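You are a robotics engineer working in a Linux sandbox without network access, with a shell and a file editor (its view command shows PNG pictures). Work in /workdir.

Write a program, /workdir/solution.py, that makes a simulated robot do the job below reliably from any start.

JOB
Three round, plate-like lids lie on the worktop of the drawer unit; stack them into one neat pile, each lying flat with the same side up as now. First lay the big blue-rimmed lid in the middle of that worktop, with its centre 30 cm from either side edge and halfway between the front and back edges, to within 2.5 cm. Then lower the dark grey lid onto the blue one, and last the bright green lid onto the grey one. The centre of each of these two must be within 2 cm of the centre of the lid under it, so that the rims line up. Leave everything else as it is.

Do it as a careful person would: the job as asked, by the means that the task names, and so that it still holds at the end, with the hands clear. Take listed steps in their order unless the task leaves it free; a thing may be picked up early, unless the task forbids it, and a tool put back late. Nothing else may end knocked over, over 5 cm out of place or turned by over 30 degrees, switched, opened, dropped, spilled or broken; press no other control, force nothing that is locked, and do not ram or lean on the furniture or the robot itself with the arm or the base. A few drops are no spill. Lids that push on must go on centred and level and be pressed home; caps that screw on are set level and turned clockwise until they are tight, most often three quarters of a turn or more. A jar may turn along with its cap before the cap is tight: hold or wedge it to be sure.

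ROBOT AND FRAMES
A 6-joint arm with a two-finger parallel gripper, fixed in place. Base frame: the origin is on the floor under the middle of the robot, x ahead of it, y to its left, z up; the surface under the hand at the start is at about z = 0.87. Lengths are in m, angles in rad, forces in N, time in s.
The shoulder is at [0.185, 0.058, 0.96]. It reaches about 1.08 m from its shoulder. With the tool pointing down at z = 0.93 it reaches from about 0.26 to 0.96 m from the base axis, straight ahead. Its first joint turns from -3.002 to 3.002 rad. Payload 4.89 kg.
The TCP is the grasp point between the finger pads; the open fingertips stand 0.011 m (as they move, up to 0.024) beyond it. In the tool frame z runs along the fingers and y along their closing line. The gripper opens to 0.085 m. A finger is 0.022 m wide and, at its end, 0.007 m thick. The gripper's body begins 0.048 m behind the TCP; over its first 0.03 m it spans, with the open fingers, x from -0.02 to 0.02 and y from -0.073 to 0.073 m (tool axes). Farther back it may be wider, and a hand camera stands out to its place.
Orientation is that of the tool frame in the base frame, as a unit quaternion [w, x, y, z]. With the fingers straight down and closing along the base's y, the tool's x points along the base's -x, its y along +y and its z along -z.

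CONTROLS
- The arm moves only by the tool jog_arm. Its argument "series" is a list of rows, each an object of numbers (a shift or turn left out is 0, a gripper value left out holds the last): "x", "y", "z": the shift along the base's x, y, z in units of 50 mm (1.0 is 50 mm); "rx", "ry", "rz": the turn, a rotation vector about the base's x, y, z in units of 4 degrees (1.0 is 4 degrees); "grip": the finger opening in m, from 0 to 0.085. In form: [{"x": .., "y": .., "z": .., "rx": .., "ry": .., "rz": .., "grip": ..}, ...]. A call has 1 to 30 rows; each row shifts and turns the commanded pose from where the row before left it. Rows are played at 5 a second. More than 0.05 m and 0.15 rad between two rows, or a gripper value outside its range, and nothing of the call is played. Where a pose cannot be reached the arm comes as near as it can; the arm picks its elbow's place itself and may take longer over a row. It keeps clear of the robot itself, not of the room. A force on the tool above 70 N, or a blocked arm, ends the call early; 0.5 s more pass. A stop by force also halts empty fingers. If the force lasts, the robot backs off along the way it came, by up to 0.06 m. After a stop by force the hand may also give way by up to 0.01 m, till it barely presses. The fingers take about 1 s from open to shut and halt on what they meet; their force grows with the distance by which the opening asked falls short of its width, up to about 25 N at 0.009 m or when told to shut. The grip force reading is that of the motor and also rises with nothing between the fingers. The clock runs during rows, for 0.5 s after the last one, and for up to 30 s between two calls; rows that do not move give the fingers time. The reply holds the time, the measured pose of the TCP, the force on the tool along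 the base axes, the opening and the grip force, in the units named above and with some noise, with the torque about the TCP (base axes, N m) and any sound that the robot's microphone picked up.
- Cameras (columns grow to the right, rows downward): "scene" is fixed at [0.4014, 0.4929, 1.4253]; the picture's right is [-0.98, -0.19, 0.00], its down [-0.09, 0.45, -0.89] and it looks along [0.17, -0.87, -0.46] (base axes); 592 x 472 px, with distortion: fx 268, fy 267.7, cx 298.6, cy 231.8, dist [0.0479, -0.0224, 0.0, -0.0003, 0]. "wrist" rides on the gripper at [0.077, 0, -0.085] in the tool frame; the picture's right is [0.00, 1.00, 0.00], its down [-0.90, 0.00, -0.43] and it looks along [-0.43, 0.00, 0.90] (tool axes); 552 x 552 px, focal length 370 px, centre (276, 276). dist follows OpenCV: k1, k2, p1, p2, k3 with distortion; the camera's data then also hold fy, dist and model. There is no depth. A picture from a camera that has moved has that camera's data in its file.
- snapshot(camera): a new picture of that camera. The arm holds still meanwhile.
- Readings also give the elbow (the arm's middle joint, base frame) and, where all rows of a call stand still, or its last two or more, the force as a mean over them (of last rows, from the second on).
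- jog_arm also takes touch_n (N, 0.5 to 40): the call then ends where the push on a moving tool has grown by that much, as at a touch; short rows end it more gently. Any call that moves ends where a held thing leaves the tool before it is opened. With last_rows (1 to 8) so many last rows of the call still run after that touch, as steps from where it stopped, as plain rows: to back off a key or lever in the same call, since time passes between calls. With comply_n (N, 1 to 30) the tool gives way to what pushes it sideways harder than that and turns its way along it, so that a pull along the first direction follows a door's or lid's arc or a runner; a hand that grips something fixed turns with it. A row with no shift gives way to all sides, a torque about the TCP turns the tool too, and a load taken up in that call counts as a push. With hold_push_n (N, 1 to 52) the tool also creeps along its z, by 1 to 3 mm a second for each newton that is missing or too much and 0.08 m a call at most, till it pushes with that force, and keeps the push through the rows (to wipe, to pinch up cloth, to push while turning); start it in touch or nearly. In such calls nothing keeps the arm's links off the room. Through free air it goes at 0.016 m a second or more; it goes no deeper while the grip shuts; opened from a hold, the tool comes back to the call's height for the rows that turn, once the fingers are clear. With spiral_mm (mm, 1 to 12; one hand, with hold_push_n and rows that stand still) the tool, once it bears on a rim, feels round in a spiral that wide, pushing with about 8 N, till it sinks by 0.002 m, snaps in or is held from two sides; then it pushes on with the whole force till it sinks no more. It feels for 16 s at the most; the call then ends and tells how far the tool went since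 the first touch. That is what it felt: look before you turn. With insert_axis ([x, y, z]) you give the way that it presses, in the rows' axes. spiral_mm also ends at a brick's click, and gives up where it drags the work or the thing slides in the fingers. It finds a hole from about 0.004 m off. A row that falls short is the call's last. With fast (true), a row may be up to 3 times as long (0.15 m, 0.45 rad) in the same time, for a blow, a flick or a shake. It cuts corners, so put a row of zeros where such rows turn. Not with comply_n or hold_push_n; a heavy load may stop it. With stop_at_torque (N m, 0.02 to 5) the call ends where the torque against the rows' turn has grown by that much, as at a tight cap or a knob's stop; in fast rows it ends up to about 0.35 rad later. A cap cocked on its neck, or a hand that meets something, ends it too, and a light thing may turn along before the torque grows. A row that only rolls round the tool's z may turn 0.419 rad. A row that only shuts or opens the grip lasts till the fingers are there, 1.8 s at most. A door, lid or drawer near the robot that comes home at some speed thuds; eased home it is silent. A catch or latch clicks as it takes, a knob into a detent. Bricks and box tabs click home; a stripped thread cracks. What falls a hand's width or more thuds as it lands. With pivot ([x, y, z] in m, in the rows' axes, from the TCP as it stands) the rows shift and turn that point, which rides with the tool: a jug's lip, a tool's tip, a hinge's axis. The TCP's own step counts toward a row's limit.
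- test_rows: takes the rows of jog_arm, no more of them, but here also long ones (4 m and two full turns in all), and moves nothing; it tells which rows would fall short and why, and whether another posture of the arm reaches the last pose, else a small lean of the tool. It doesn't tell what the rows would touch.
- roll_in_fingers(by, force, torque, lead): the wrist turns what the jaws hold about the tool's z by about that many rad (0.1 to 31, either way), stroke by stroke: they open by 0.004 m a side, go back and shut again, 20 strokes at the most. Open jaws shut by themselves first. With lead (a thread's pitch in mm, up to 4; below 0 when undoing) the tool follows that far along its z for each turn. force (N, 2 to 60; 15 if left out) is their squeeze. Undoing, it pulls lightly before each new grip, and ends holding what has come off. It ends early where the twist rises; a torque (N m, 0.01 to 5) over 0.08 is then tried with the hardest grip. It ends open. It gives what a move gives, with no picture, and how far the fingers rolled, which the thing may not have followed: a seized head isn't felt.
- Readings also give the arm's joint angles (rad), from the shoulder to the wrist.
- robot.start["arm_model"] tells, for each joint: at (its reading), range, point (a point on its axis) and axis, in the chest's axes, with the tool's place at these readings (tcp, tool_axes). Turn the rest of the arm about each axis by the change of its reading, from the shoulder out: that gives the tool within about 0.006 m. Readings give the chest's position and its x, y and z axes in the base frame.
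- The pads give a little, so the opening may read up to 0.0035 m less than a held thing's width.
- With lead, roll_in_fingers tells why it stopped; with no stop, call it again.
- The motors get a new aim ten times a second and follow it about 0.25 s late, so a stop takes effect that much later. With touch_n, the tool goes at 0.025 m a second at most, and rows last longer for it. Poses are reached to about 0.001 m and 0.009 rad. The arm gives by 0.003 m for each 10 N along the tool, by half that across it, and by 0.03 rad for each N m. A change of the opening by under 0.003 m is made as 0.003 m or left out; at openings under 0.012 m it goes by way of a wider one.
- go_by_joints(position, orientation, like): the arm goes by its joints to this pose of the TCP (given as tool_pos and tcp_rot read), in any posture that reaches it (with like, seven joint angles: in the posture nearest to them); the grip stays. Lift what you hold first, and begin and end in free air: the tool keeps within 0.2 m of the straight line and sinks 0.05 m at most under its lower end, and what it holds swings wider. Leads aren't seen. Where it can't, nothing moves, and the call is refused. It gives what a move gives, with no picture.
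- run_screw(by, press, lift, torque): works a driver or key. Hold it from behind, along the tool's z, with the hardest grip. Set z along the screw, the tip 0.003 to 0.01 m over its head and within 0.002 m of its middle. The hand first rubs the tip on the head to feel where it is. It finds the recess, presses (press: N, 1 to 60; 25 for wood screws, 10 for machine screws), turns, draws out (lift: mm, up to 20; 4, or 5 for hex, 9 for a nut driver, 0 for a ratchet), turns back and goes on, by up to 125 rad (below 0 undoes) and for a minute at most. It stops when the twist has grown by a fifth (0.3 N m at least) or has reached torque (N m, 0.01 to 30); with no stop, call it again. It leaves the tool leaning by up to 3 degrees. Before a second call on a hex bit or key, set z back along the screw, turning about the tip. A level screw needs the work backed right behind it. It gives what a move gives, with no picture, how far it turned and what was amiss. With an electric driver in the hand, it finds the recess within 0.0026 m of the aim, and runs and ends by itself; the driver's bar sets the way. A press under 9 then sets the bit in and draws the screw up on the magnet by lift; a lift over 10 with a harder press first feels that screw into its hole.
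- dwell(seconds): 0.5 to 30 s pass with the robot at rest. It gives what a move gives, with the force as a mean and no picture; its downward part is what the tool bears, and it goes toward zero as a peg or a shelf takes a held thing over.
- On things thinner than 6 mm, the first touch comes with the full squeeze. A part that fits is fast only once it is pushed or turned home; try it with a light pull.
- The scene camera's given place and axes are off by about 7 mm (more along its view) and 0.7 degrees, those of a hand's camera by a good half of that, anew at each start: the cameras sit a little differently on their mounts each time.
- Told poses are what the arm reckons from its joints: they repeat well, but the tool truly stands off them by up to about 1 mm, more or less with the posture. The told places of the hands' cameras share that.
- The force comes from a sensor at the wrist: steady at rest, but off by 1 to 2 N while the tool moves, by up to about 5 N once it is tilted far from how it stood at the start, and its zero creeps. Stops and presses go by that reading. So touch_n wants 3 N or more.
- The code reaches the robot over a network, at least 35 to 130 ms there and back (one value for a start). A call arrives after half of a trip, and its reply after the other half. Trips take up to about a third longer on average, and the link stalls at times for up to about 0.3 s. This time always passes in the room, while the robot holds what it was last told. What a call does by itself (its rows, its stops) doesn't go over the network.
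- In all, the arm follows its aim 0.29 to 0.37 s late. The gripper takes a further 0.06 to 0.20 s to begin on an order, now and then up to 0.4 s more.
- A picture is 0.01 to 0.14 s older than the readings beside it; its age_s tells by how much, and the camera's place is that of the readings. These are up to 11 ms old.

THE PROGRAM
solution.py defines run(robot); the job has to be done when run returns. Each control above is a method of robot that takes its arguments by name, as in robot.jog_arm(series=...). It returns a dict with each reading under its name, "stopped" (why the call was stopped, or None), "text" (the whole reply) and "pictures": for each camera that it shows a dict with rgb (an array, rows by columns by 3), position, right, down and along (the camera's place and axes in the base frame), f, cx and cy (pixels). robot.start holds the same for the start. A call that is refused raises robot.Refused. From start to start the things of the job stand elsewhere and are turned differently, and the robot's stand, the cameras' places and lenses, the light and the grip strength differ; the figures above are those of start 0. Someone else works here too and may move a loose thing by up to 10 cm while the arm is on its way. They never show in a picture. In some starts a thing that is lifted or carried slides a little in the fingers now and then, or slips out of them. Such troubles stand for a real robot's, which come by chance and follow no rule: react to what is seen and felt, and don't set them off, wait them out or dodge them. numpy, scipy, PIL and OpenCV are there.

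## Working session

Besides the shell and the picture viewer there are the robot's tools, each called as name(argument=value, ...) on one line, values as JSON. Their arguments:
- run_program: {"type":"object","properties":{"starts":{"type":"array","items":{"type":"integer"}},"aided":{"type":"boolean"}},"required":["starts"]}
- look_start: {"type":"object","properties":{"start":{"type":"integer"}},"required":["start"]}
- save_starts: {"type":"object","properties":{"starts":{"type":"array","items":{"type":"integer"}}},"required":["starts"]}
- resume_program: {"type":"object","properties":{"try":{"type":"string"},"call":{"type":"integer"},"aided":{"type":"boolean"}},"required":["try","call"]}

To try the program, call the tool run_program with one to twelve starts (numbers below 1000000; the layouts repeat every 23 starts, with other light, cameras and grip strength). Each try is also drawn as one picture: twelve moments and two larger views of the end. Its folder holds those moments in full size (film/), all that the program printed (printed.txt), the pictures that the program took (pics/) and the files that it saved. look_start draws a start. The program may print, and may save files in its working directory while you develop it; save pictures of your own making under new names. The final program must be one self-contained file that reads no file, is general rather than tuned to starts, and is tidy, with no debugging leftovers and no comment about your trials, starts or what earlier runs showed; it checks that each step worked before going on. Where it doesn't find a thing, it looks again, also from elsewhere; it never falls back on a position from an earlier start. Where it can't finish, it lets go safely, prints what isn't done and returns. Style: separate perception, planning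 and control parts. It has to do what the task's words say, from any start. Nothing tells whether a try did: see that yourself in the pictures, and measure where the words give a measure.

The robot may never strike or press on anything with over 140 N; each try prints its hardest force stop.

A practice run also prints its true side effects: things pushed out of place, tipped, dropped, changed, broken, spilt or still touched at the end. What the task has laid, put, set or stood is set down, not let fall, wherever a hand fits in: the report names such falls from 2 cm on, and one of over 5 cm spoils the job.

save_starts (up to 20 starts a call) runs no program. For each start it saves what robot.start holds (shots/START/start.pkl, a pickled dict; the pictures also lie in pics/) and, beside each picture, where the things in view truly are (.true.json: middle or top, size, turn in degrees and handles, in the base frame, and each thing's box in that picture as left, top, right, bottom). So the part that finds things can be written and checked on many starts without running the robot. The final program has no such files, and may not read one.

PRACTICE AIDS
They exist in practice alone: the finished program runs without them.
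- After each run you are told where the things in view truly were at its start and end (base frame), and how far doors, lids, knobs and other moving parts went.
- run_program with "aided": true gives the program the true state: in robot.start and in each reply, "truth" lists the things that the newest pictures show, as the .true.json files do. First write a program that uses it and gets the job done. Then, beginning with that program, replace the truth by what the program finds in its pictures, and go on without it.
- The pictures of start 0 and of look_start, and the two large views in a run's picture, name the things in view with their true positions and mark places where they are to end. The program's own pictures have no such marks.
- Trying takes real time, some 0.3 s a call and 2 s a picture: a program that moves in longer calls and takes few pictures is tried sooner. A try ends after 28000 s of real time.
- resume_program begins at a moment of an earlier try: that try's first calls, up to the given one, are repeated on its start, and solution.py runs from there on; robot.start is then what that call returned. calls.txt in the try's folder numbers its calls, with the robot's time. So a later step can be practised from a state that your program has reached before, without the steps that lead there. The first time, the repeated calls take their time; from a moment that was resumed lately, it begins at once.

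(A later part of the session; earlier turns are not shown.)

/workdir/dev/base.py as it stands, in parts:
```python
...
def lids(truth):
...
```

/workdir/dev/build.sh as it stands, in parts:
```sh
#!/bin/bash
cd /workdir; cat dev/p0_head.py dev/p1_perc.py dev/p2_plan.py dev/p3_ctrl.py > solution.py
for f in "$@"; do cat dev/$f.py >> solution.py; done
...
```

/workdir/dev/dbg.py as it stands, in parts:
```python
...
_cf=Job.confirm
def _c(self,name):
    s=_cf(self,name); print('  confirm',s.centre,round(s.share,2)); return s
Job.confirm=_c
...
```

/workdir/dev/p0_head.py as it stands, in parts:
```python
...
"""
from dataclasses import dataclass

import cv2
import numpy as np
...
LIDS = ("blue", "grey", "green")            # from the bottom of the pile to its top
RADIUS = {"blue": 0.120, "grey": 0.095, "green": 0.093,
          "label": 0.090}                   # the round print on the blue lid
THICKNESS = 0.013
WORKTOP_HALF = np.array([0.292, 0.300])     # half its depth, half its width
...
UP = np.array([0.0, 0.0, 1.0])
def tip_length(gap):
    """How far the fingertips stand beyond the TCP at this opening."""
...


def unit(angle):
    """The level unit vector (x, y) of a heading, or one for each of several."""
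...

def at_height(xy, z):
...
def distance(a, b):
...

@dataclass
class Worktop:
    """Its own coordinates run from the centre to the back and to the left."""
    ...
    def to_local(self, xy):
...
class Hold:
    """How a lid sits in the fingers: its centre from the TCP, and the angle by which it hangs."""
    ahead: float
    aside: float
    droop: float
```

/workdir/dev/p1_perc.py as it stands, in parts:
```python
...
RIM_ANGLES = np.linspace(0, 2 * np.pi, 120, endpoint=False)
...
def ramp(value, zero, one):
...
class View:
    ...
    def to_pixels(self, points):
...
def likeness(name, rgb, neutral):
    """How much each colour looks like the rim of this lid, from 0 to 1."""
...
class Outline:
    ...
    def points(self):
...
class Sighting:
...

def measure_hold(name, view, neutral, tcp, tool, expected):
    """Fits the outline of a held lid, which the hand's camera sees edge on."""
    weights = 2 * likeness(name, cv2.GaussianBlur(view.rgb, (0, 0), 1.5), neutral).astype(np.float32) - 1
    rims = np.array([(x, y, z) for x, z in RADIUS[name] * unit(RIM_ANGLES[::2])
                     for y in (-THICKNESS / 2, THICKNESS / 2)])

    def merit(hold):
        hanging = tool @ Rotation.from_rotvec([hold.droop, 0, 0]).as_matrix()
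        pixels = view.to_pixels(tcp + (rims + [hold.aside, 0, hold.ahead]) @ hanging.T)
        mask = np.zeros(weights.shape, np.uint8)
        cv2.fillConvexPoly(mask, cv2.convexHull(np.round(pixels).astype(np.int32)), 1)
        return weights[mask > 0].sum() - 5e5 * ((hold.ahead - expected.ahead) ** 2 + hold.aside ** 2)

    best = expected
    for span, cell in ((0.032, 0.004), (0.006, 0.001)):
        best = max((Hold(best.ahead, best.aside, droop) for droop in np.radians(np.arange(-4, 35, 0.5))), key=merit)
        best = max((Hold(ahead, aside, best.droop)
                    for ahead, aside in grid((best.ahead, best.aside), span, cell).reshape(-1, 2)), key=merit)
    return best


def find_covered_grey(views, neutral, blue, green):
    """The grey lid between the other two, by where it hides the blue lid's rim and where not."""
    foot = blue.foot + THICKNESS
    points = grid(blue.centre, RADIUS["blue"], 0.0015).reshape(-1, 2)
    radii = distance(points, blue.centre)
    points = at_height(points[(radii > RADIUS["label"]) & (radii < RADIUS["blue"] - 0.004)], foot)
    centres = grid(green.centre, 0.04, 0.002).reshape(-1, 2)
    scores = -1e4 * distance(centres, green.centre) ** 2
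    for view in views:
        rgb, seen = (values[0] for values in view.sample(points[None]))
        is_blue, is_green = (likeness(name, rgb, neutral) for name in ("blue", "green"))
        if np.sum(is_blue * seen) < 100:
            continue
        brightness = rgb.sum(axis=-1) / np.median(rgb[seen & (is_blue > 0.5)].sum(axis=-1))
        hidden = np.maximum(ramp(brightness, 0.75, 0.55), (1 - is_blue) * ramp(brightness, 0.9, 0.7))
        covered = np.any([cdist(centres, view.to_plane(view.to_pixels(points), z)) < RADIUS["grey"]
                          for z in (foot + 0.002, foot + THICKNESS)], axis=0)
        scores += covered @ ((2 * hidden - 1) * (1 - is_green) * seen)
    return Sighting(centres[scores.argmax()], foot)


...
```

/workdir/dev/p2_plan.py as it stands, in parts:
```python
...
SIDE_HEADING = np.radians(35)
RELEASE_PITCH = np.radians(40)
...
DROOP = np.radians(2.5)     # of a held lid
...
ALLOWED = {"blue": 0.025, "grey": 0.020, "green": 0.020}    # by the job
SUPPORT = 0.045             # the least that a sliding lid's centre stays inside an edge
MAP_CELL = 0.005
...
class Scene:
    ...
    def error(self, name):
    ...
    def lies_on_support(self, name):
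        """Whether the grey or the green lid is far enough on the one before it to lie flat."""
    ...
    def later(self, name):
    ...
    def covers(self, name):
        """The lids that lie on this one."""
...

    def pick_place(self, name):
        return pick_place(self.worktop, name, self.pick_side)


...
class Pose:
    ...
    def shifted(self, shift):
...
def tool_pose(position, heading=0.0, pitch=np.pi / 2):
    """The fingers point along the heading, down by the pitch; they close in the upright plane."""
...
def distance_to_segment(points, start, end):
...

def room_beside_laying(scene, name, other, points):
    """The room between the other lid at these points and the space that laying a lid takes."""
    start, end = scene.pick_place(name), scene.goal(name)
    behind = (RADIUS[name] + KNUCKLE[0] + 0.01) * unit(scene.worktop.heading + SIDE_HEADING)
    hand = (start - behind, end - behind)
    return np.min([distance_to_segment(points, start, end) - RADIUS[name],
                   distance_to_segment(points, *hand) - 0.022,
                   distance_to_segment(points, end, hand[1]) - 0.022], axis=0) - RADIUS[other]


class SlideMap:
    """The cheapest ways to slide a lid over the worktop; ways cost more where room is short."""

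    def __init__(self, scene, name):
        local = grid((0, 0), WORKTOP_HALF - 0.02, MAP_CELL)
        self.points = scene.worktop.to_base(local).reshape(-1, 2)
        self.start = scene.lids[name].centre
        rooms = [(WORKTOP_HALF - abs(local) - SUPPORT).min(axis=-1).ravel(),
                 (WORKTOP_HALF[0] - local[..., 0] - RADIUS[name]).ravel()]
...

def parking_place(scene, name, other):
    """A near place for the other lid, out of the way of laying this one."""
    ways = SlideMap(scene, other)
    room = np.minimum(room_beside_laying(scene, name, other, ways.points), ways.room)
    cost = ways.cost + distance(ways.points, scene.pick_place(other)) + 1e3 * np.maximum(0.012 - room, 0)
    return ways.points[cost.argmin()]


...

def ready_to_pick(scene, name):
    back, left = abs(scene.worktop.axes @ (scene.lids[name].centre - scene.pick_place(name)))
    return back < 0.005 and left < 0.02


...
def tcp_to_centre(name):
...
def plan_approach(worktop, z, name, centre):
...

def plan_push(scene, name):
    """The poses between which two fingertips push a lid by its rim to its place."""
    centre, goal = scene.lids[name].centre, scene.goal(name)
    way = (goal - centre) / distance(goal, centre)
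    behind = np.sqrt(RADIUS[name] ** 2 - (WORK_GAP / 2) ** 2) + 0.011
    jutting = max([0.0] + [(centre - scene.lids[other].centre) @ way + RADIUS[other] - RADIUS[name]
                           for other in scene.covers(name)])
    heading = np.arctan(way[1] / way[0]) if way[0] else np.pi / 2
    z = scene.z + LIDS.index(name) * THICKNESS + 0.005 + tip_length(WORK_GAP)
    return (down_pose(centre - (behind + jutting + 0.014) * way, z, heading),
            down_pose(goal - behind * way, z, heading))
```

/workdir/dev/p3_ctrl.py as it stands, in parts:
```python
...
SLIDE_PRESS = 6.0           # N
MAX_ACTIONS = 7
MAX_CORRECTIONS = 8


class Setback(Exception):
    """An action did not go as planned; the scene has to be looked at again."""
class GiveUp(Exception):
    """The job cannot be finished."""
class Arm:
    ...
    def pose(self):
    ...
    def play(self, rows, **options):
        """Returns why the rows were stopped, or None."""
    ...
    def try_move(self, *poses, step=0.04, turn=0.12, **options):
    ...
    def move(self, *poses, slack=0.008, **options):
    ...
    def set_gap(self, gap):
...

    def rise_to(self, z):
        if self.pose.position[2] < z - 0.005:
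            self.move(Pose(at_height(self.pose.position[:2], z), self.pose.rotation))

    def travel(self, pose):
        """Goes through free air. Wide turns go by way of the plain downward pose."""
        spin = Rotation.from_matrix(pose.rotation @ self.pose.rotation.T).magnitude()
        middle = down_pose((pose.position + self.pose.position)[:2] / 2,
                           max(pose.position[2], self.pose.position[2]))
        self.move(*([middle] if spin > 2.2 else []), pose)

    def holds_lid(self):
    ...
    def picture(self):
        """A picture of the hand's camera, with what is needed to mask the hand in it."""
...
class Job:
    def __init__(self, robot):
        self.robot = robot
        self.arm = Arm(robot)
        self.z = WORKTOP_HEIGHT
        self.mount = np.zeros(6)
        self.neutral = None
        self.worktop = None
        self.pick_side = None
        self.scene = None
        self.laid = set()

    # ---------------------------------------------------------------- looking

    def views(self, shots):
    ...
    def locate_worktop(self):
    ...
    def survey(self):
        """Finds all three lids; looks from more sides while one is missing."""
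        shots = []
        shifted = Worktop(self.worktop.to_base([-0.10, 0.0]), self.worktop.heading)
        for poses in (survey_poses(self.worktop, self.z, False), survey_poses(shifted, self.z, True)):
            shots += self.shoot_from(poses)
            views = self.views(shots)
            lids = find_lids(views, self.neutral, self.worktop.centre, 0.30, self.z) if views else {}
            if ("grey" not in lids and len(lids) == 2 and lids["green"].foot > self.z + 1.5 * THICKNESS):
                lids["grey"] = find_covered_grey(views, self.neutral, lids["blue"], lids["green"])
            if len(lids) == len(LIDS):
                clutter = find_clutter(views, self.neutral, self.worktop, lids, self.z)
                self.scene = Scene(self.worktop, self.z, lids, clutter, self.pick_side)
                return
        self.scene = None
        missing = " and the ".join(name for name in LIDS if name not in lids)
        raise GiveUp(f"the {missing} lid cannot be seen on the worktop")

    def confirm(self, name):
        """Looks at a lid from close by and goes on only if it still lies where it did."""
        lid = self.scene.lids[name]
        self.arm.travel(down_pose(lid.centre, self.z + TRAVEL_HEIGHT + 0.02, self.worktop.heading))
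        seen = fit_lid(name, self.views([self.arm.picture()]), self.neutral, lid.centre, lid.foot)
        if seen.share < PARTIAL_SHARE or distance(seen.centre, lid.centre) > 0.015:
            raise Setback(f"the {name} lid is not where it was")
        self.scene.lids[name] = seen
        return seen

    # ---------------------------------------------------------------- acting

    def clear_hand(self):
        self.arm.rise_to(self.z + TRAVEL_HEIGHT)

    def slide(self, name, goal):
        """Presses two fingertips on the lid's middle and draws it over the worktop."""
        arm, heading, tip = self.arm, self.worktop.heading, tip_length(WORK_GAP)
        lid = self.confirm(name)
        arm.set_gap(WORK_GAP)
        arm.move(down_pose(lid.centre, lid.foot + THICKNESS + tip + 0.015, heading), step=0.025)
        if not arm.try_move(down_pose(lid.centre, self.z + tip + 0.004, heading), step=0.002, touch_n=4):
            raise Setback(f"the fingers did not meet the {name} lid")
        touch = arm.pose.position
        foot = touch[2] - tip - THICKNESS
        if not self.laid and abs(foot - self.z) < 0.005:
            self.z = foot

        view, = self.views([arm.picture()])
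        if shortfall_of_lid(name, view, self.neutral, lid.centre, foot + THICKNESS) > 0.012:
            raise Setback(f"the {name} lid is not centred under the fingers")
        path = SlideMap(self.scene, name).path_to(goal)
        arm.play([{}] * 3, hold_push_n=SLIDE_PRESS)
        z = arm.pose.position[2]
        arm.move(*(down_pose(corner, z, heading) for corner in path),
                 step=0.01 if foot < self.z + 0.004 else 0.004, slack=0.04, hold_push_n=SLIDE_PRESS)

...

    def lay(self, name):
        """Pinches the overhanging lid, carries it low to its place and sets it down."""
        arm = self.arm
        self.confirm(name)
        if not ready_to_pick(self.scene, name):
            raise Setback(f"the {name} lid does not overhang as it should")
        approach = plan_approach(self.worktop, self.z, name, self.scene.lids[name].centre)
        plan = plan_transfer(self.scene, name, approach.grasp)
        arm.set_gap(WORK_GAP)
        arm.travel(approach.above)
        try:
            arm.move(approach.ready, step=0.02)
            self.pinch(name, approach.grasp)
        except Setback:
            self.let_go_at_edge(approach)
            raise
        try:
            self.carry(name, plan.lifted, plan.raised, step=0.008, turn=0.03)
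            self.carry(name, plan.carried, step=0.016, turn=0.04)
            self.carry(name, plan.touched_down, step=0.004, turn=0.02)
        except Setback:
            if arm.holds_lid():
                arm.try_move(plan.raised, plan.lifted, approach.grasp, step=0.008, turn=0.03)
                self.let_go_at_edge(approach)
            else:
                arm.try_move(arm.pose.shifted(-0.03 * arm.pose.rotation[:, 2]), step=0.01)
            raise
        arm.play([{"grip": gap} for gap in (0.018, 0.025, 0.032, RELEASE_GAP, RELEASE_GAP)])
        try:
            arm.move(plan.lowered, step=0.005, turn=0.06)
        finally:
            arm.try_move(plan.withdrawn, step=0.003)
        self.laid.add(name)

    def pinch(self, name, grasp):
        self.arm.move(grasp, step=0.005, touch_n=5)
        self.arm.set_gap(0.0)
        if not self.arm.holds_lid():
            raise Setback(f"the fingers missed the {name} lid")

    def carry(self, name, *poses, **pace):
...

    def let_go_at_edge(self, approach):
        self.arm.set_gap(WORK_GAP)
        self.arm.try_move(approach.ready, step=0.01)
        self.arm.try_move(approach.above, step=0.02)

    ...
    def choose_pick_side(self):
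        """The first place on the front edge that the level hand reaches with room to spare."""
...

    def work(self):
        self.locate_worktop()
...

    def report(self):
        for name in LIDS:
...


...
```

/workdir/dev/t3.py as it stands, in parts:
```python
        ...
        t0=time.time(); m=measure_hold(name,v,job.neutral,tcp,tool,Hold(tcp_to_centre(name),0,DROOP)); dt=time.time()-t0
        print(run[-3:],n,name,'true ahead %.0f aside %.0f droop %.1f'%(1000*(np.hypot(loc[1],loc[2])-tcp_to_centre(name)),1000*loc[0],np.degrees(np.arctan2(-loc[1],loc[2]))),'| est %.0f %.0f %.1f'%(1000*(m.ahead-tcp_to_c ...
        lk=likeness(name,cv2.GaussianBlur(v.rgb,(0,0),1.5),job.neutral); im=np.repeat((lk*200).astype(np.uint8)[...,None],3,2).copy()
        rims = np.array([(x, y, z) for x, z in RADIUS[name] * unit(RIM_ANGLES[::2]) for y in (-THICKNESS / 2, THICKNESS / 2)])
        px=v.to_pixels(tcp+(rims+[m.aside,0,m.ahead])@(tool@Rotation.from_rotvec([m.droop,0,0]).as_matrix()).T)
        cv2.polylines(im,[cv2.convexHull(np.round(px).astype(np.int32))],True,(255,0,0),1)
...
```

View /tmp/m.png

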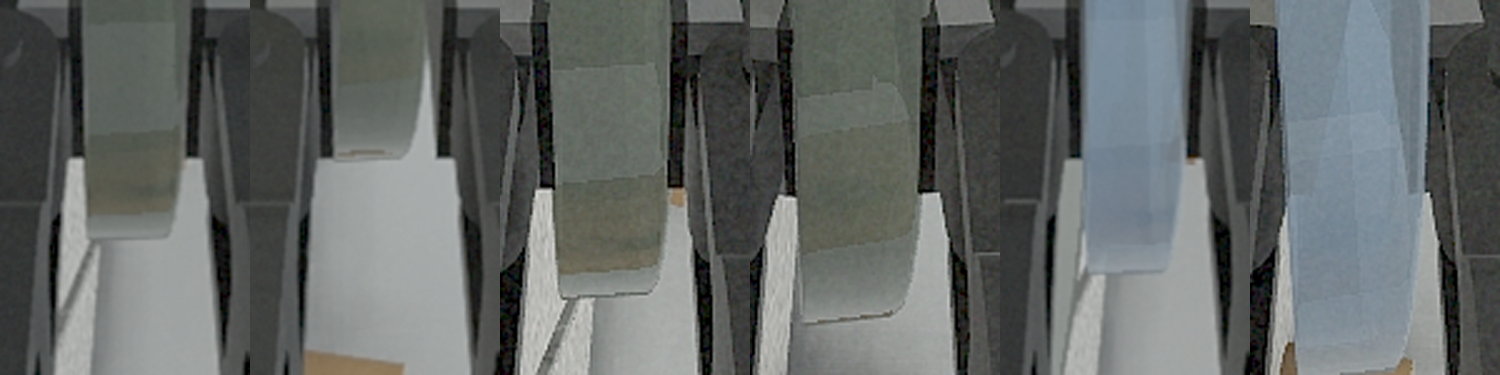

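```bash
cd /workdir && python3 - <<'E'
import re
s=open('dev/p1_perc.py').read()
a=s.index('def measure_hold'); b=s.index('def find_covered_grey')
new='''def measure_hold(name, view, neutral, tcp, tool, expected):
    """How a lid sits in the fingers, from the band that the hand's camera sees of it, edge on."""
    rgb = cv2.GaussianBlur(view.rgb, (0, 0), 1.5)
    alike = likeness(name, rgb, neutral)
    if name == "grey":      # the room beside the band can have its hue, but is lighter
        alike *= ramp(rgb.sum(axis=-1) / np.median(rgb[:250, 350:].sum(axis=-1)), 0.75, 0.55)

    def rim(hold, height):
        x, z = (RADIUS[name] * unit(RIM_ANGLES) + [hold.aside, hold.ahead]).T
        hanging = tool @ Rotation.from_rotvec([hold.droop, 0, 0]).as_matrix()
        return view.to_pixels(tcp + np.column_stack([x, np.full_like(x, height), z]) @ hanging.T)

    def band(hold, thickness):
        corners = np.concatenate([rim(hold, -thickness / 2), rim(hold, thickness / 2)])
        hull = cv2.convexHull(np.round(corners).astype(np.int32))
        return cv2.fillConvexPoly(np.zeros(alike.shape, np.uint8), hull, 1) > 0

    hold = max((Hold(expected.ahead, expected.aside, droop) for droop in np.radians(np.arange(-4, 35, 0.5))),
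               key=lambda hold: np.sum(2 * alike[band(hold, THICKNESS)] - 1))

    # The band's two ends tell where the centre is. Each is the sharpest edge just past the colour.
    longer = Hold(hold.ahead - 0.03, hold.aside, hold.droop)
    ends = rim(longer, 0.0)[[rim(longer, 0.0)[:, 1].argmin(), rim(longer, 0.0)[:, 1].argmax()]]
    rows = np.arange(len(alike))
    columns = np.round(np.interp(rows, ends[:, 1], ends[:, 0])).astype(int)[:, None] + np.arange(-8, 9)
    coloured = np.flatnonzero(alike[rows[:, None], columns].mean(axis=1) > 0.5)
    if len(coloured) < 150:
        return expected
    sharpness = np.linalg.norm(np.gradient(view.rgb[rows[:, None], columns], axis=0), axis=-1).mean(axis=1)
    top, bottom = (max(rows[max(first, 0):last], key=sharpness.__getitem__)
                   for first, last in ((coloured[0] - 20, coloured[0] + 5), (coloured[-1] - 5, coloured[-1] + 55)))

    def errors(place):
        seen = rim(Hold(*place, hold.droop), 0.0)[:, 1]
        return [(seen.min() - top) * (coloured[0] > 3), seen.max() - bottom, (place[1] - expected.aside) * 300]

    return Hold(*least_squares(errors, [hold.ahead, hold.aside], x_scale=0.01).x, hold.droop)


'''
open('dev/p1_perc.py','w').write(s[:a]+new+s[b:])
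E
python3 dev/t3.py 017_start21 017_start12
```

```text
t21 88 blue true ahead -0 aside -3 droop 1.9 | est -0 0 1.0 0.0s
t21 90 blue true ahead -0 aside -4 droop 1.8 | est -4 -4 0.5 0.0s
t21 92 blue true ahead -1 aside -3 droop 1.9 | est -6 0 0.5 0.0s
t21 143 grey true ahead 1 aside -4 droop 2.3 | est 1 -1 -0.5 0.1s
t21 145 grey true ahead 16 aside -4 droop 3.6 | est 16 -1 2.5 0.0s
t21 147 grey true ahead 17 aside -5 droop 2.3 | est 17 -3 2.5 0.1s
t12 88 blue true ahead -3 aside -2 droop 2.1 | est -6 -0 -3.5 0.0s
t12 90 blue true ahead -12 aside -1 droop 7.6 | est -13 0 4.0 0.0s
t12 92 blue true ahead -13 aside -0 droop 5.2 | est -14 0 1.5 0.0s
t12 164 grey true ahead -5 aside -3 droop 4.4 | est -0 -10 -3.0 0.1s
t12 166 grey true ahead -8 aside -4 droop 8.2 | est -10 -1 1.0 0.1s
t12 168 grey true ahead -7 aside -3 droop 3.8 | est -8 -1 -3.5 0.0s
```

View /tmp/m.png

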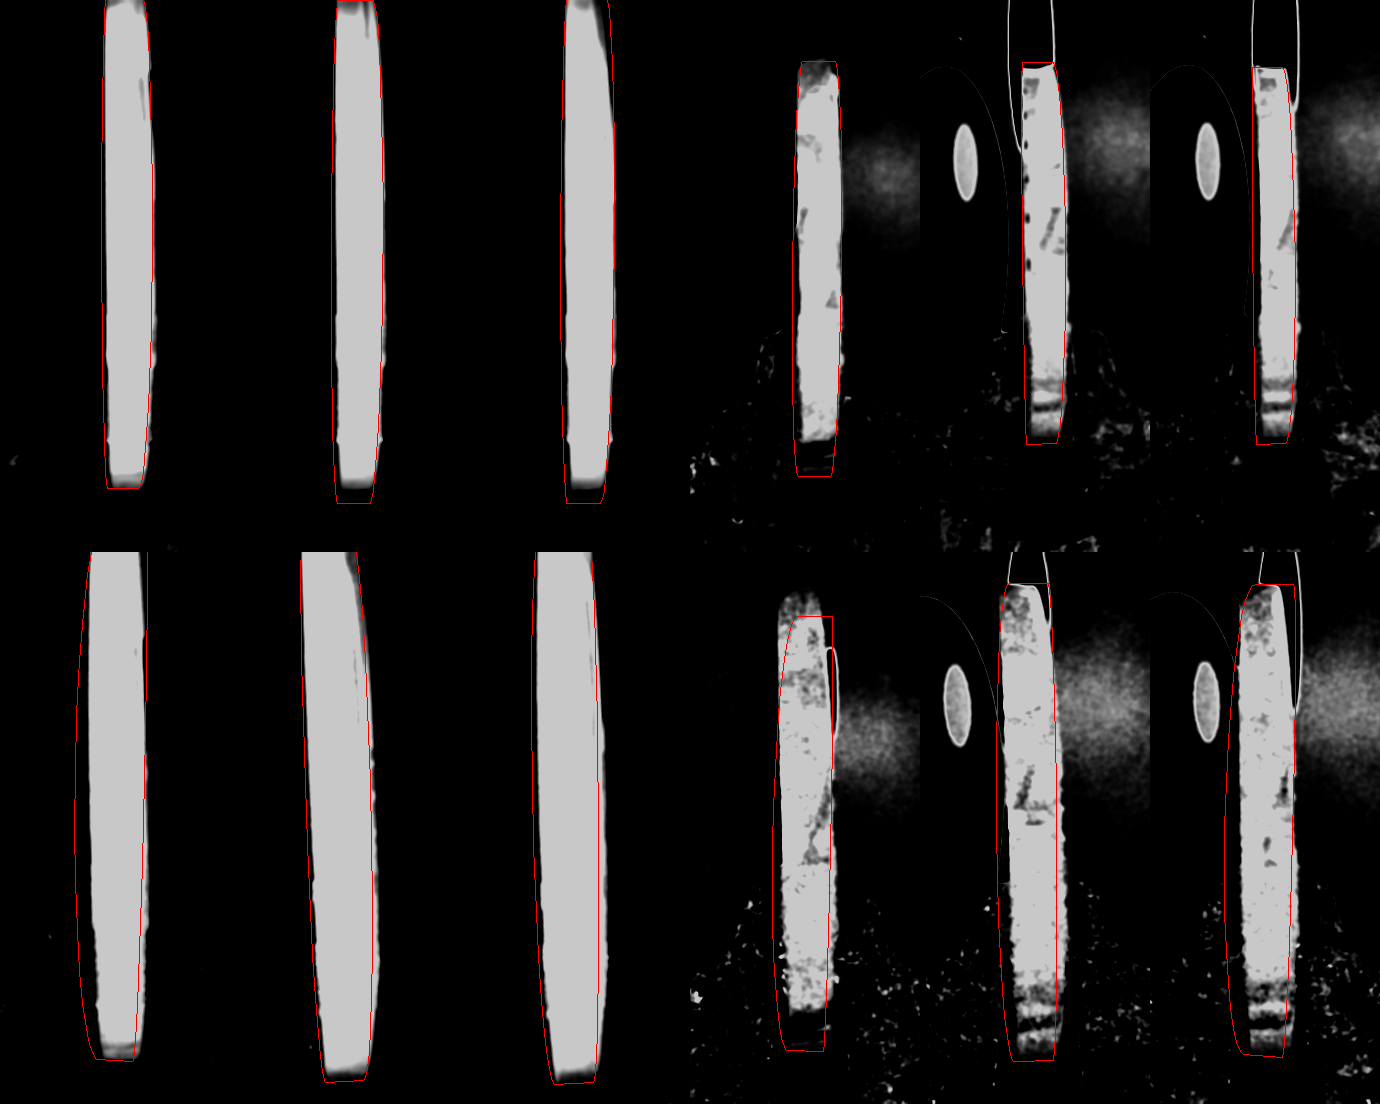

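```bash
cd /workdir && python3 - <<'E'
s=open('dev/p1_perc.py').read()
a=s.index('def measure_hold'); b=s.index('def find_covered_grey')
new='''def measure_hold(name, view, neutral, tcp, tool, expected):
    """How a lid sits in the fingers, from the band that the hand's camera sees of it, edge on."""
    rgb = cv2.GaussianBlur(view.rgb, (0, 0), 1.5)
    alike = likeness(name, rgb, neutral)
    if name == "grey":      # the room beside the band can have its hue, but is lighter
        alike *= ramp(rgb.sum(axis=-1) / np.median(rgb[:250, 350:].sum(axis=-1)), 0.75, 0.55)

    def rim(ahead, aside, droop, height):
        x, z = (RADIUS[name] * unit(RIM_ANGLES) + [aside, ahead]).T
        hanging = tool @ Rotation.from_rotvec([droop, 0, 0]).as_matrix()
        return view.to_pixels(tcp + np.column_stack([x, np.full_like(x, height), z]) @ hanging.T)

    def merit(droop, height):
        corners = [rim(expected.ahead, expected.aside, droop, height + side * THICKNESS / 2) for side in (-1, 1)]
        hull = cv2.convexHull(np.round(np.concatenate(corners)).astype(np.int32))
        return np.sum(2 * alike[cv2.fillConvexPoly(np.zeros(alike.shape, np.uint8), hull, 1) > 0] - 1)

    droop, height = max(product(np.radians(np.arange(-3, 32, 0.75)), np.arange(-0.002, 0.0051, 0.001)),
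                        key=lambda guess: merit(*guess))

    # The band's two ends tell where the centre is. Each is the sharpest edge just past the colour.
    middle = rim(expected.ahead, expected.aside, droop, height)
    ends = middle[[middle[:, 1].argmin(), middle[:, 1].argmax()]]
    rows = np.arange(len(alike))
    columns = np.round(np.interp(rows, ends[:, 1], ends[:, 0])).astype(int)[:, None] + np.arange(-8, 9)
    coloured = np.flatnonzero(alike[rows[:, None], columns].mean(axis=1) > 0.5)
    if len(coloured) < 150:
        return expected
    sharpness = np.linalg.norm(np.gradient(view.rgb[rows[:, None], columns], axis=0), axis=-1).mean(axis=1)
    fade = 55 if name == "grey" else 8
    top, bottom = (max(rows[max(first, 0):last], key=sharpness.__getitem__)
                   for first, last in ((coloured[0] - fade, coloured[0] + 5), (coloured[-1] - 5, coloured[-1] + fade)))

    def errors(place):
        seen = rim(*place, droop, height)[:, 1]
        return [(seen.min() - top) * (name != "blue"), seen.max() - bottom, (place[1] - expected.aside) * 300]

    return Hold(*least_squares(errors, [expected.ahead, expected.aside], x_scale=0.01).x, droop, height)


'''
open('dev/p1_perc.py','w').write(s[:a]+new+s[b:])
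s=open('dev/p0_head.py').read()
s=s.replace("from dataclasses import dataclass\n","from dataclasses import dataclass\nfrom itertools import product\n").replace("    droop: float\n","    droop: float\n    height: float = 0.0\n")
open('dev/p0_head.py','w').write(s)
s=open('dev/t3.py').read()
s=s.replace("'%.1fs'%dt)","'h %.0f'%(1000*m.height),'tilt-pitch %.1f'%(t-np.degrees(np.arcsin(-tool[2,2]))),'%.1fs'%dt)").replace("[m.aside,0,m.ahead]","[m.aside,m.height,m.ahead]")
open('dev/t3.py','w').write(s)
E
python3 dev/t3.py 017_start21 017_start12
```

```text
t21 88 blue true ahead -0 aside -3 droop 1.9 | est -0 -0 2.2 h 1 tilt-pitch 1.9 0.2s
t21 90 blue true ahead -0 aside -4 droop 1.8 | est -0 -0 1.5 h 1 tilt-pitch 1.6 0.2s
t21 92 blue true ahead -1 aside -3 droop 1.9 | est -0 0 2.2 h 1 tilt-pitch 2.3 0.2s
t21 143 grey true ahead 1 aside -4 droop 2.3 | est -0 -0 2.2 h 1 tilt-pitch 1.7 0.2s
t21 145 grey true ahead 16 aside -4 droop 3.6 | est 16 -1 2.2 h 0 tilt-pitch 4.1 0.2s
t21 147 grey true ahead 17 aside -5 droop 2.3 | est 17 -3 3.0 h 0 tilt-pitch 2.2 0.2s
t12 88 blue true ahead -3 aside -2 droop 2.1 | est -5 -0 2.2 h 3 tilt-pitch 2.1 0.2s
t12 90 blue true ahead -12 aside -1 droop 7.6 | est -12 -0 7.5 h 2 tilt-pitch 5.9 0.2s
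t12 92 blue true ahead -13 aside -0 droop 5.2 | est -12 0 7.5 h 2 tilt-pitch 3.7 0.2s
t12 164 grey true ahead -5 aside -3 droop 4.4 | est -7 -1 3.0 h 2 tilt-pitch 3.8 0.2s
t12 166 grey true ahead -8 aside -4 droop 8.2 | est -10 -2 6.0 h 2 tilt-pitch 6.3 0.2s
t12 168 grey true ahead -7 aside -3 droop 3.8 | est -8 -2 3.7 h 3 tilt-pitch 2.7 0.2s
```

View /tmp/m.png

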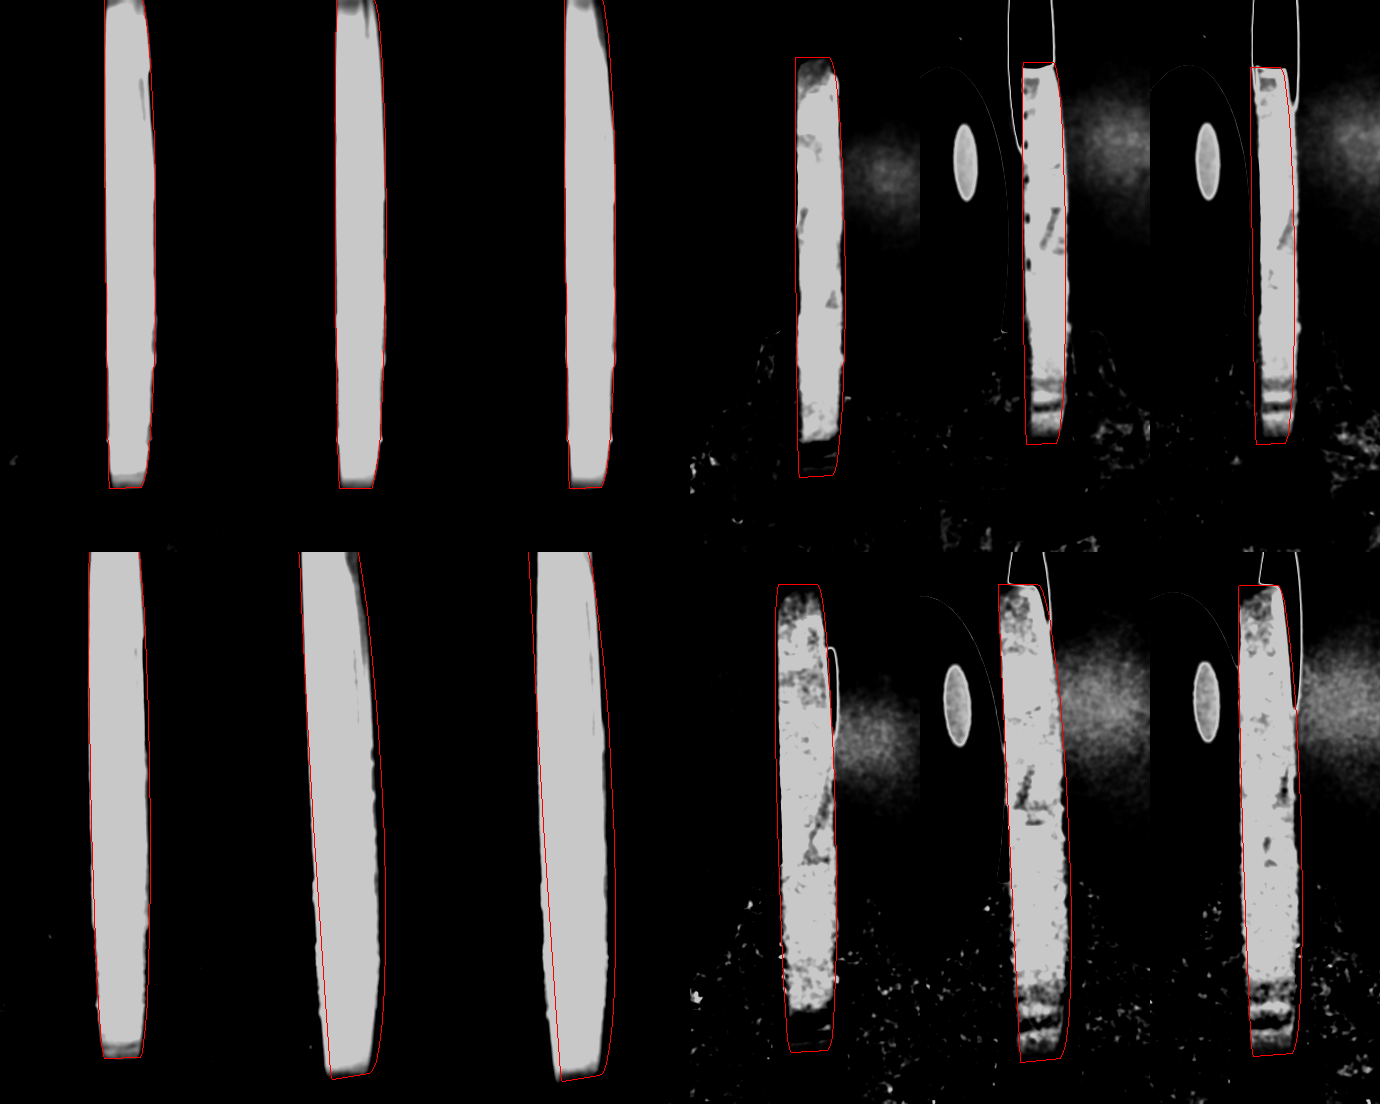

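```bash
cd /workdir && cp -r dev dev_bak1 && python3 - <<'E'
s=open('dev/p0_head.py').read()
s=s.replace("    height: float = 0.0\n","")
open('dev/p0_head.py','w').write(s)
s=open('dev/p1_perc.py').read()
s=s.replace("x_scale=0.01).x, droop, height)","x_scale=0.01).x, droop)")
open('dev/p1_perc.py','w').write(s)

s=open('dev/p2_plan.py').read()
def sub(s,a,b,new):
    i=s.index(a); j=s.index(b,i) if b else len(s)
    return s[:i]+new+s[j:]
s=sub(s,'DROOP = ','SUPPORT = ','''DROOP = np.radians(2.5)     # of a lid that is held well
KNUCKLE = (0.069, 0.065)    # the hand's lowest point when level: behind and under the TCP
CARRY_CLEARANCE = 0.025     # of a carried lid's far edge over what it is to lie on
RELEASE_DRAG = {"blue": 0.007, "grey": 0.001, "green": 0.001}    # by the finger as it leaves
WORK_GAP = 0.05
OPEN_GAP = 0.085

AIM = {"blue": 0.012, "grey": 0.010, "green": 0.014}        # larger errors are corrected
COVERED_AIM = {"blue": 0.018, "grey": 0.014}                # the same, once other lids lie on it
ALLOWED = {"blue": 0.025, "grey": 0.020, "green": 0.020}    # by the job
HAND_ROOM = 0.07            # the least that the lowered hand stays inside the worktop's edges
''')
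s=s.replace('''    def pick_place(self, name):
        return pick_place(''','''    def riders(self, name):
        """The lids that lie flat on this one, as in the finished pile."""
        return list(takewhile(self.lies_on_support, self.later(name)))

    def support_height(self, name):
        return self.z + LIDS.index(name) * THICKNESS

    def pick_place(self, name):
        return pick_place(''')
s=sub(s,'def room_beside_laying','class SlideMap','''def laying_zone(scene, name):
    """The space that a lid and the hand take while it is laid, as strips: (start, end, half width)."""
    start, end = scene.pick_place(name), scene.goal(name)
    behind = (RADIUS[name] + KNUCKLE[0] + 0.01) * unit(scene.worktop.heading + SIDE_HEADING)
    return [(start, end, RADIUS[name]), (start - behind, end - behind, 0.022), (end, end - behind, 0.022)]


def pushing_zone(scene, name):
    """The same for a push. Only at the blue lid do the fingers come down as far as the worktop."""
    start, end = (pose.position[:2] for pose in plan_push(scene, name))
    zone = [(scene.lids[name].centre, scene.goal(name), RADIUS[name])]
    return zone + [(start, end, 0.04)] if name == "blue" else zone


def room_beside(zone, name, points):
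    """The room between a zone and this lid, were it at these points."""
    return np.min([distance_to_segment(points, start, end) - width for start, end, width in zone],
                  axis=0) - RADIUS[name]


''')
s=sub(s,'def parking_place','def ready_to_pick','''def parking_place(scene, name, zone):
    """A near place for a lid outside a zone."""
    ways = SlideMap(scene, name)
    room = np.minimum(room_beside(zone, name, ways.points), ways.room)
    cost = ways.cost + distance(ways.points, scene.pick_place(name)) + 1e3 * np.maximum(0.012 - room, 0)
    return ways.points[cost.argmin()]


def can_push(scene, name):
    start, _ = plan_push(scene, name)
    return np.all(abs(scene.worktop.to_local(start.position[:2])) < WORKTOP_HALF - HAND_ROOM)


def next_action(scene, laid, strict):
    """What to do for the lowest lid that is not yet in place: (kind, lid, goal), or None."""
    for name in LIDS:
        on_support = name in laid if name == "blue" else scene.lies_on_support(name)
        riders = scene.riders(name)
        tolerance = ALLOWED if not strict else COVERED_AIM if riders else AIM
        if on_support and scene.error(name) <= tolerance[name]:
            continue
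        push = on_support and (name != "blue" or riders) and can_push(scene, name)
        zone = pushing_zone(scene, name) if push else laying_zone(scene, name)
        for other in reversed(scene.later(name)):
            in_the_way = other in scene.covers(name) or room_beside(zone, other, scene.lids[other].centre) < 0.004
            if in_the_way and not (push and other in riders):
                return "slide", other, parking_place(scene, other, zone)
        return "push" if push else "slide" if on_support else "lay", name, scene.goal(name)
    return None


''')
s=sub(s,'@dataclass\nclass Transfer','def plan_push','''def carry_pose(scene, name, hold, centre, clearance):
    """The lowest pose that holds a lid over a point, its far edge this high over its support."""
    heading = scene.worktop.heading + SIDE_HEADING
    to_far_edge = hold.ahead + RADIUS[name]

    # The knuckle sets the hand's least height at each pitch, and with it that of the far edge.
    pitches = np.radians(np.arange(0, 25, 0.25))
    heights = scene.z + 0.009 + KNUCKLE[1] * np.cos(pitches) - KNUCKLE[0] * np.sin(pitches)
    far_edge = heights - THICKNESS / 2 - to_far_edge * np.sin(pitches + hold.droop)
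    missing = scene.support_height(name) + clearance - far_edge
    best = abs(missing).argmin()
    behind = to_far_edge * np.cos(pitches[best] + hold.droop) - RADIUS[name]
    xy = centre - behind * unit(heading) - hold.aside * unit(heading + np.pi / 2)
    return tool_pose(at_height(xy, heights[best] + max(missing[best], 0.0)), heading, pitches[best])


def plan_carry(scene, name):
    """The stops (centre, clearance) at which the hold is checked: before the pile, over its rim, at the goal."""
    start = scene.lids[name].centre
    goal = scene.goal(name) + RELEASE_DRAG[name] * unit(scene.worktop.heading + SIDE_HEADING)
    way = (goal - start) / distance(goal, start)
    return [(start + 0.03 * way, CARRY_CLEARANCE), (start + 0.075 * way, CARRY_CLEARANCE),
            (goal, CARRY_CLEARANCE), (goal, 0.008)]


def plan_release(scene, name, centre):
    """The poses in which the lower finger brings the lid's near edge down, and then leaves it."""
    heading = scene.worktop.heading + SIDE_HEADING
    fingertip = tool_pose(at_height(centre - (RADIUS[name] - 0.018) * unit(heading),
                                    scene.support_height(name) + 0.0095), heading, RELEASE_PITCH)
    lowered = fingertip.shifted(fingertip.rotation @ [0.0, WORK_GAP / 2, -tip_length(WORK_GAP)])
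    return lowered, lowered.shifted(-0.055 * at_height(unit(heading), 0.0))


''')
s=s.replace("z = scene.z + LIDS.index(name) * THICKNESS + 0.005 + tip_length(WORK_GAP)","z = scene.support_height(name) + 0.0045 + tip_length(WORK_GAP)")
open('dev/p2_plan.py','w').write(s)
s=open('dev/p0_head.py').read()
s=s.replace("from itertools import product\n","from itertools import product, takewhile\n")
open('dev/p0_head.py','w').write(s)

s=open('dev/p3_ctrl.py').read()
s=s.replace("MAX_ACTIONS = 7\nMAX_CORRECTIONS = 8\n","MAX_ACTIONS = 45\nMAX_PUSHES = 8              # after that the job's own tolerances will do\nMAX_SETBACKS = 6            # in a row\n")
s=sub(s,'    def rise_to','    def travel','''    def rise_to(self, z):
        """Leaving a lid that was pressed can stop a move, so there is a second go."""
        raised = Pose(at_height(self.pose.position[:2], z), self.pose.rotation)
        if self.pose.position[2] < z - 0.005 and self.try_move(raised):
            self.move(raised)

''')
s=s.replace("self.worktop.centre, 0.30, self.z) if views","self.worktop.centre, 0.33, self.z) if views")
s=s.replace('''        self.scene.lids[name] = seen
        return seen
''','''        self.scene.lids[name] = seen

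    def check_hold(self, name, last):
        if not self.arm.holds_lid():
            raise Setback(f"the {name} lid is not in the fingers")
        view, = self.views([self.arm.picture()])
        return measure_hold(name, view, self.neutral, self.arm.pose.position, self.arm.pose.rotation, last)
''')
s=s.replace("        lid = self.confirm(name)\n","        lid = self.scene.lids[name]\n")
s=sub(s,'    def lay(self','    def let_go_at_edge','''    def lay(self, name):
        """Pinches the overhanging lid, carries it low to its place and sets it down."""
        arm = self.arm
        approach = plan_approach(self.worktop, self.z, name, self.scene.lids[name].centre)
        stops = plan_carry(self.scene, name)
        hold = self.pinch(name, approach)
        way_back = [approach.grasp.shifted(0.015 * UP), approach.grasp]
        try:
            here = way_back[0]
            for stop in stops:
                there = carry_pose(self.scene, name, hold, *stop)
                arm.move(here, there, step=0.012, turn=0.03)
                way_back.insert(0, there)
                hold = self.check_hold(name, hold)
                here = carry_pose(self.scene, name, hold, *stop)
            arm.move(here, carry_pose(self.scene, name, hold, stops[-1][0], -0.001), step=0.004, turn=0.02)
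        except Setback:
            if arm.holds_lid():
                arm.try_move(*way_back, step=0.008, turn=0.03)
                self.let_go_at_edge(approach)
            else:
                arm.try_move(arm.pose.shifted(-0.03 * arm.pose.rotation[:, 2]), step=0.01)
            raise
        self.release(name, stops[-1][0])

    def pinch(self, name, approach):
        arm, planned = self.arm, Hold(tcp_to_centre(name), 0.0, DROOP)
        arm.set_gap(WORK_GAP)
        arm.travel(approach.above)
        try:
            arm.move(approach.ready, step=0.02)
            arm.move(approach.grasp, step=0.005, touch_n=5)
            arm.set_gap(0.0)
            hold = self.check_hold(name, planned)
            if hold.ahead - planned.ahead > 0.012 or abs(hold.aside) > 0.025:
                raise Setback(f"the fingers have only the edge of the {name} lid")
        except Setback:
            self.let_go_at_edge(approach)
            raise
        return Hold(hold.ahead, hold.aside, DROOP)

    def release(self, name, centre):
        """With the far edge down, opens the fingers slowly and lets the near edge down on the lower one."""
        lowered, withdrawn = plan_release(self.scene, name, centre)
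        self.arm.play([{"grip": gap} for gap in (0.018, 0.025, 0.033, 0.041, WORK_GAP, WORK_GAP)])
        try:
            self.arm.move(lowered, step=0.005, turn=0.06)
        finally:
            self.arm.try_move(withdrawn, step=0.003)
        self.laid.add(name)

''')
s=sub(s,'    def work(self','    def report','''    def act(self, kind, name, goal):
        if kind != "push":
            self.confirm(name)
        if kind == "lay" and not ready_to_pick(self.scene, name):
            kind, goal = "slide", self.scene.pick_place(name)
        print(f"{kind} the {name} lid")
        if kind == "push":
            self.pushes += 1
            self.push(name)
        elif kind == "slide":
            self.slide(name, goal)
        else:
            self.lay(name)

    def work(self):
        self.locate_worktop()
        self.pick_side = self.choose_pick_side()
        setbacks = 0
        for actions_left in range(MAX_ACTIONS, -1, -1):
            try:
                self.survey()
                action = next_action(self.scene, self.laid, strict=self.pushes < MAX_PUSHES)
                if action is None:
                    return
                if not actions_left or setbacks >= MAX_SETBACKS:
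                    break
                self.act(*action)
                setbacks = 0
            except Setback as setback:
                print(f"setback: {setback}")
                setbacks += 1
        raise GiveUp("too many setbacks")

''')
s=s.replace("        self.laid = set()\n","        self.laid = set()\n        self.pushes = 0\n")
open('dev/p3_ctrl.py','w').write(s)

s=open('dev/dbg.py').read()
s=s.replace("    s=_cf(self,name); print('  confirm',s.centre,round(s.share,2)); return s","    _cf(self,name); s=self.scene.lids[name]; print('  confirm',s.centre,round(s.share,2))")
s+='''_ch=Job.check_hold
def _chh(self,name,last):
    m=_ch(self,name,last); T=[(t['centre'],t['tilt']) for t in self.arm.reading.get('truth',[]) if t['name']=='container lid']
    tcp,tool=self.arm.pose.position,self.arm.pose.rotation; tr=''
    if T:
        c,t=min(T,key=lambda c:distance(c[0],tcp+tool[:,2]*tcp_to_centre(name))); loc=(np.array(c)-tcp)@tool
        tr='true %.0f %.0f %.1f'%(1000*(np.hypot(loc[1],loc[2])-tcp_to_centre(name)),1000*loc[0],np.degrees(np.arctan2(-loc[1],loc[2])))
    print('  hold',name,self.arm.reading['t'],'est %.0f %.0f %.1f'%(1000*(m.ahead-tcp_to_centre(name)),1000*m.aside,np.degrees(m.droop)),tr)
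    return m
Job.check_hold=_chh
'''
open('dev/dbg.py','w').write(s)
E
dev/build.sh dbg verbose
python3 - <<'E'
exec(open('/workdir/dev/off.py').read())
w=Worktop(np.array([.55,-.38]),0.0)
sc=Scene(w,.87,{n:Sighting(np.array(c),.87) for n,c in zip(LIDS,([.551,-.38],[.29,-.43],[.7,-.15]))},np.zeros((0,2)),-.05)
for n in LIDS:
  for d in (2.5,15):
    h=Hold(tcp_to_centre(n),0,np.radians(d))
    for st in plan_carry(sc,n)[2:]+[(sc.goal(n),-.001)]:
        p=carry_pose(sc,n,h,*st); print(n,d,p.position,np.degrees(np.arcsin(-p.rotation[2,2])).round(1))
  print('  rel',[p.position for p in plan_release(sc,n,sc.goal(n))])
print(next_action(sc,{'blue'},True))
E
```

```text
blue 2.5 [ 0.4661 -0.4388  0.9364] 6.0
blue 2.5 [ 0.468  -0.4374  0.9321] 9.2
blue 2.5 [ 0.4635 -0.4406  0.9297] 11.0
blue 15 [ 0.4705 -0.4357  0.9615] -0.0
blue 15 [ 0.4705 -0.4357  0.9445] -0.0
blue 15 [ 0.4663 -0.4386  0.9424] 1.7
  rel [array([ 0.4671, -0.4381,  0.9115]), array([ 0.422 , -0.4696,  0.9115])]
grey 2.5 [ 0.4818 -0.4284  0.9383] 5.0
grey 2.5 [ 0.4834 -0.4273  0.933 ] 8.8
grey 2.5 [ 0.4837 -0.4271  0.9302] 10.8
grey 15 [ 0.4856 -0.4258  0.9616] -0.0
grey 15 [ 0.4856 -0.4258  0.9446] -0.0
grey 15 [ 0.4862 -0.4253  0.9417] 2.0
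  rel [array([ 0.4885, -0.4237,  0.9245]), array([ 0.4435, -0.4553,  0.9245])]
green 2.5 [ 0.2216 -0.4779  0.9416] 2.0
green 2.5 [ 0.2228 -0.4771  0.9368] 6.0
green 2.5 [ 0.2228 -0.477   0.9339] 8.0
green 15 [ 0.2262 -0.4747  0.9736] -0.0
green 15 [ 0.2262 -0.4747  0.9566] -0.0
green 15 [ 0.2253 -0.4753  0.9476] -0.0
  rel [array([ 0.2292, -0.4726,  0.9375]), array([ 0.1841, -0.5041,  0.9375])]
('lay', 'grey', array([ 0.551, -0.38 ]))
```

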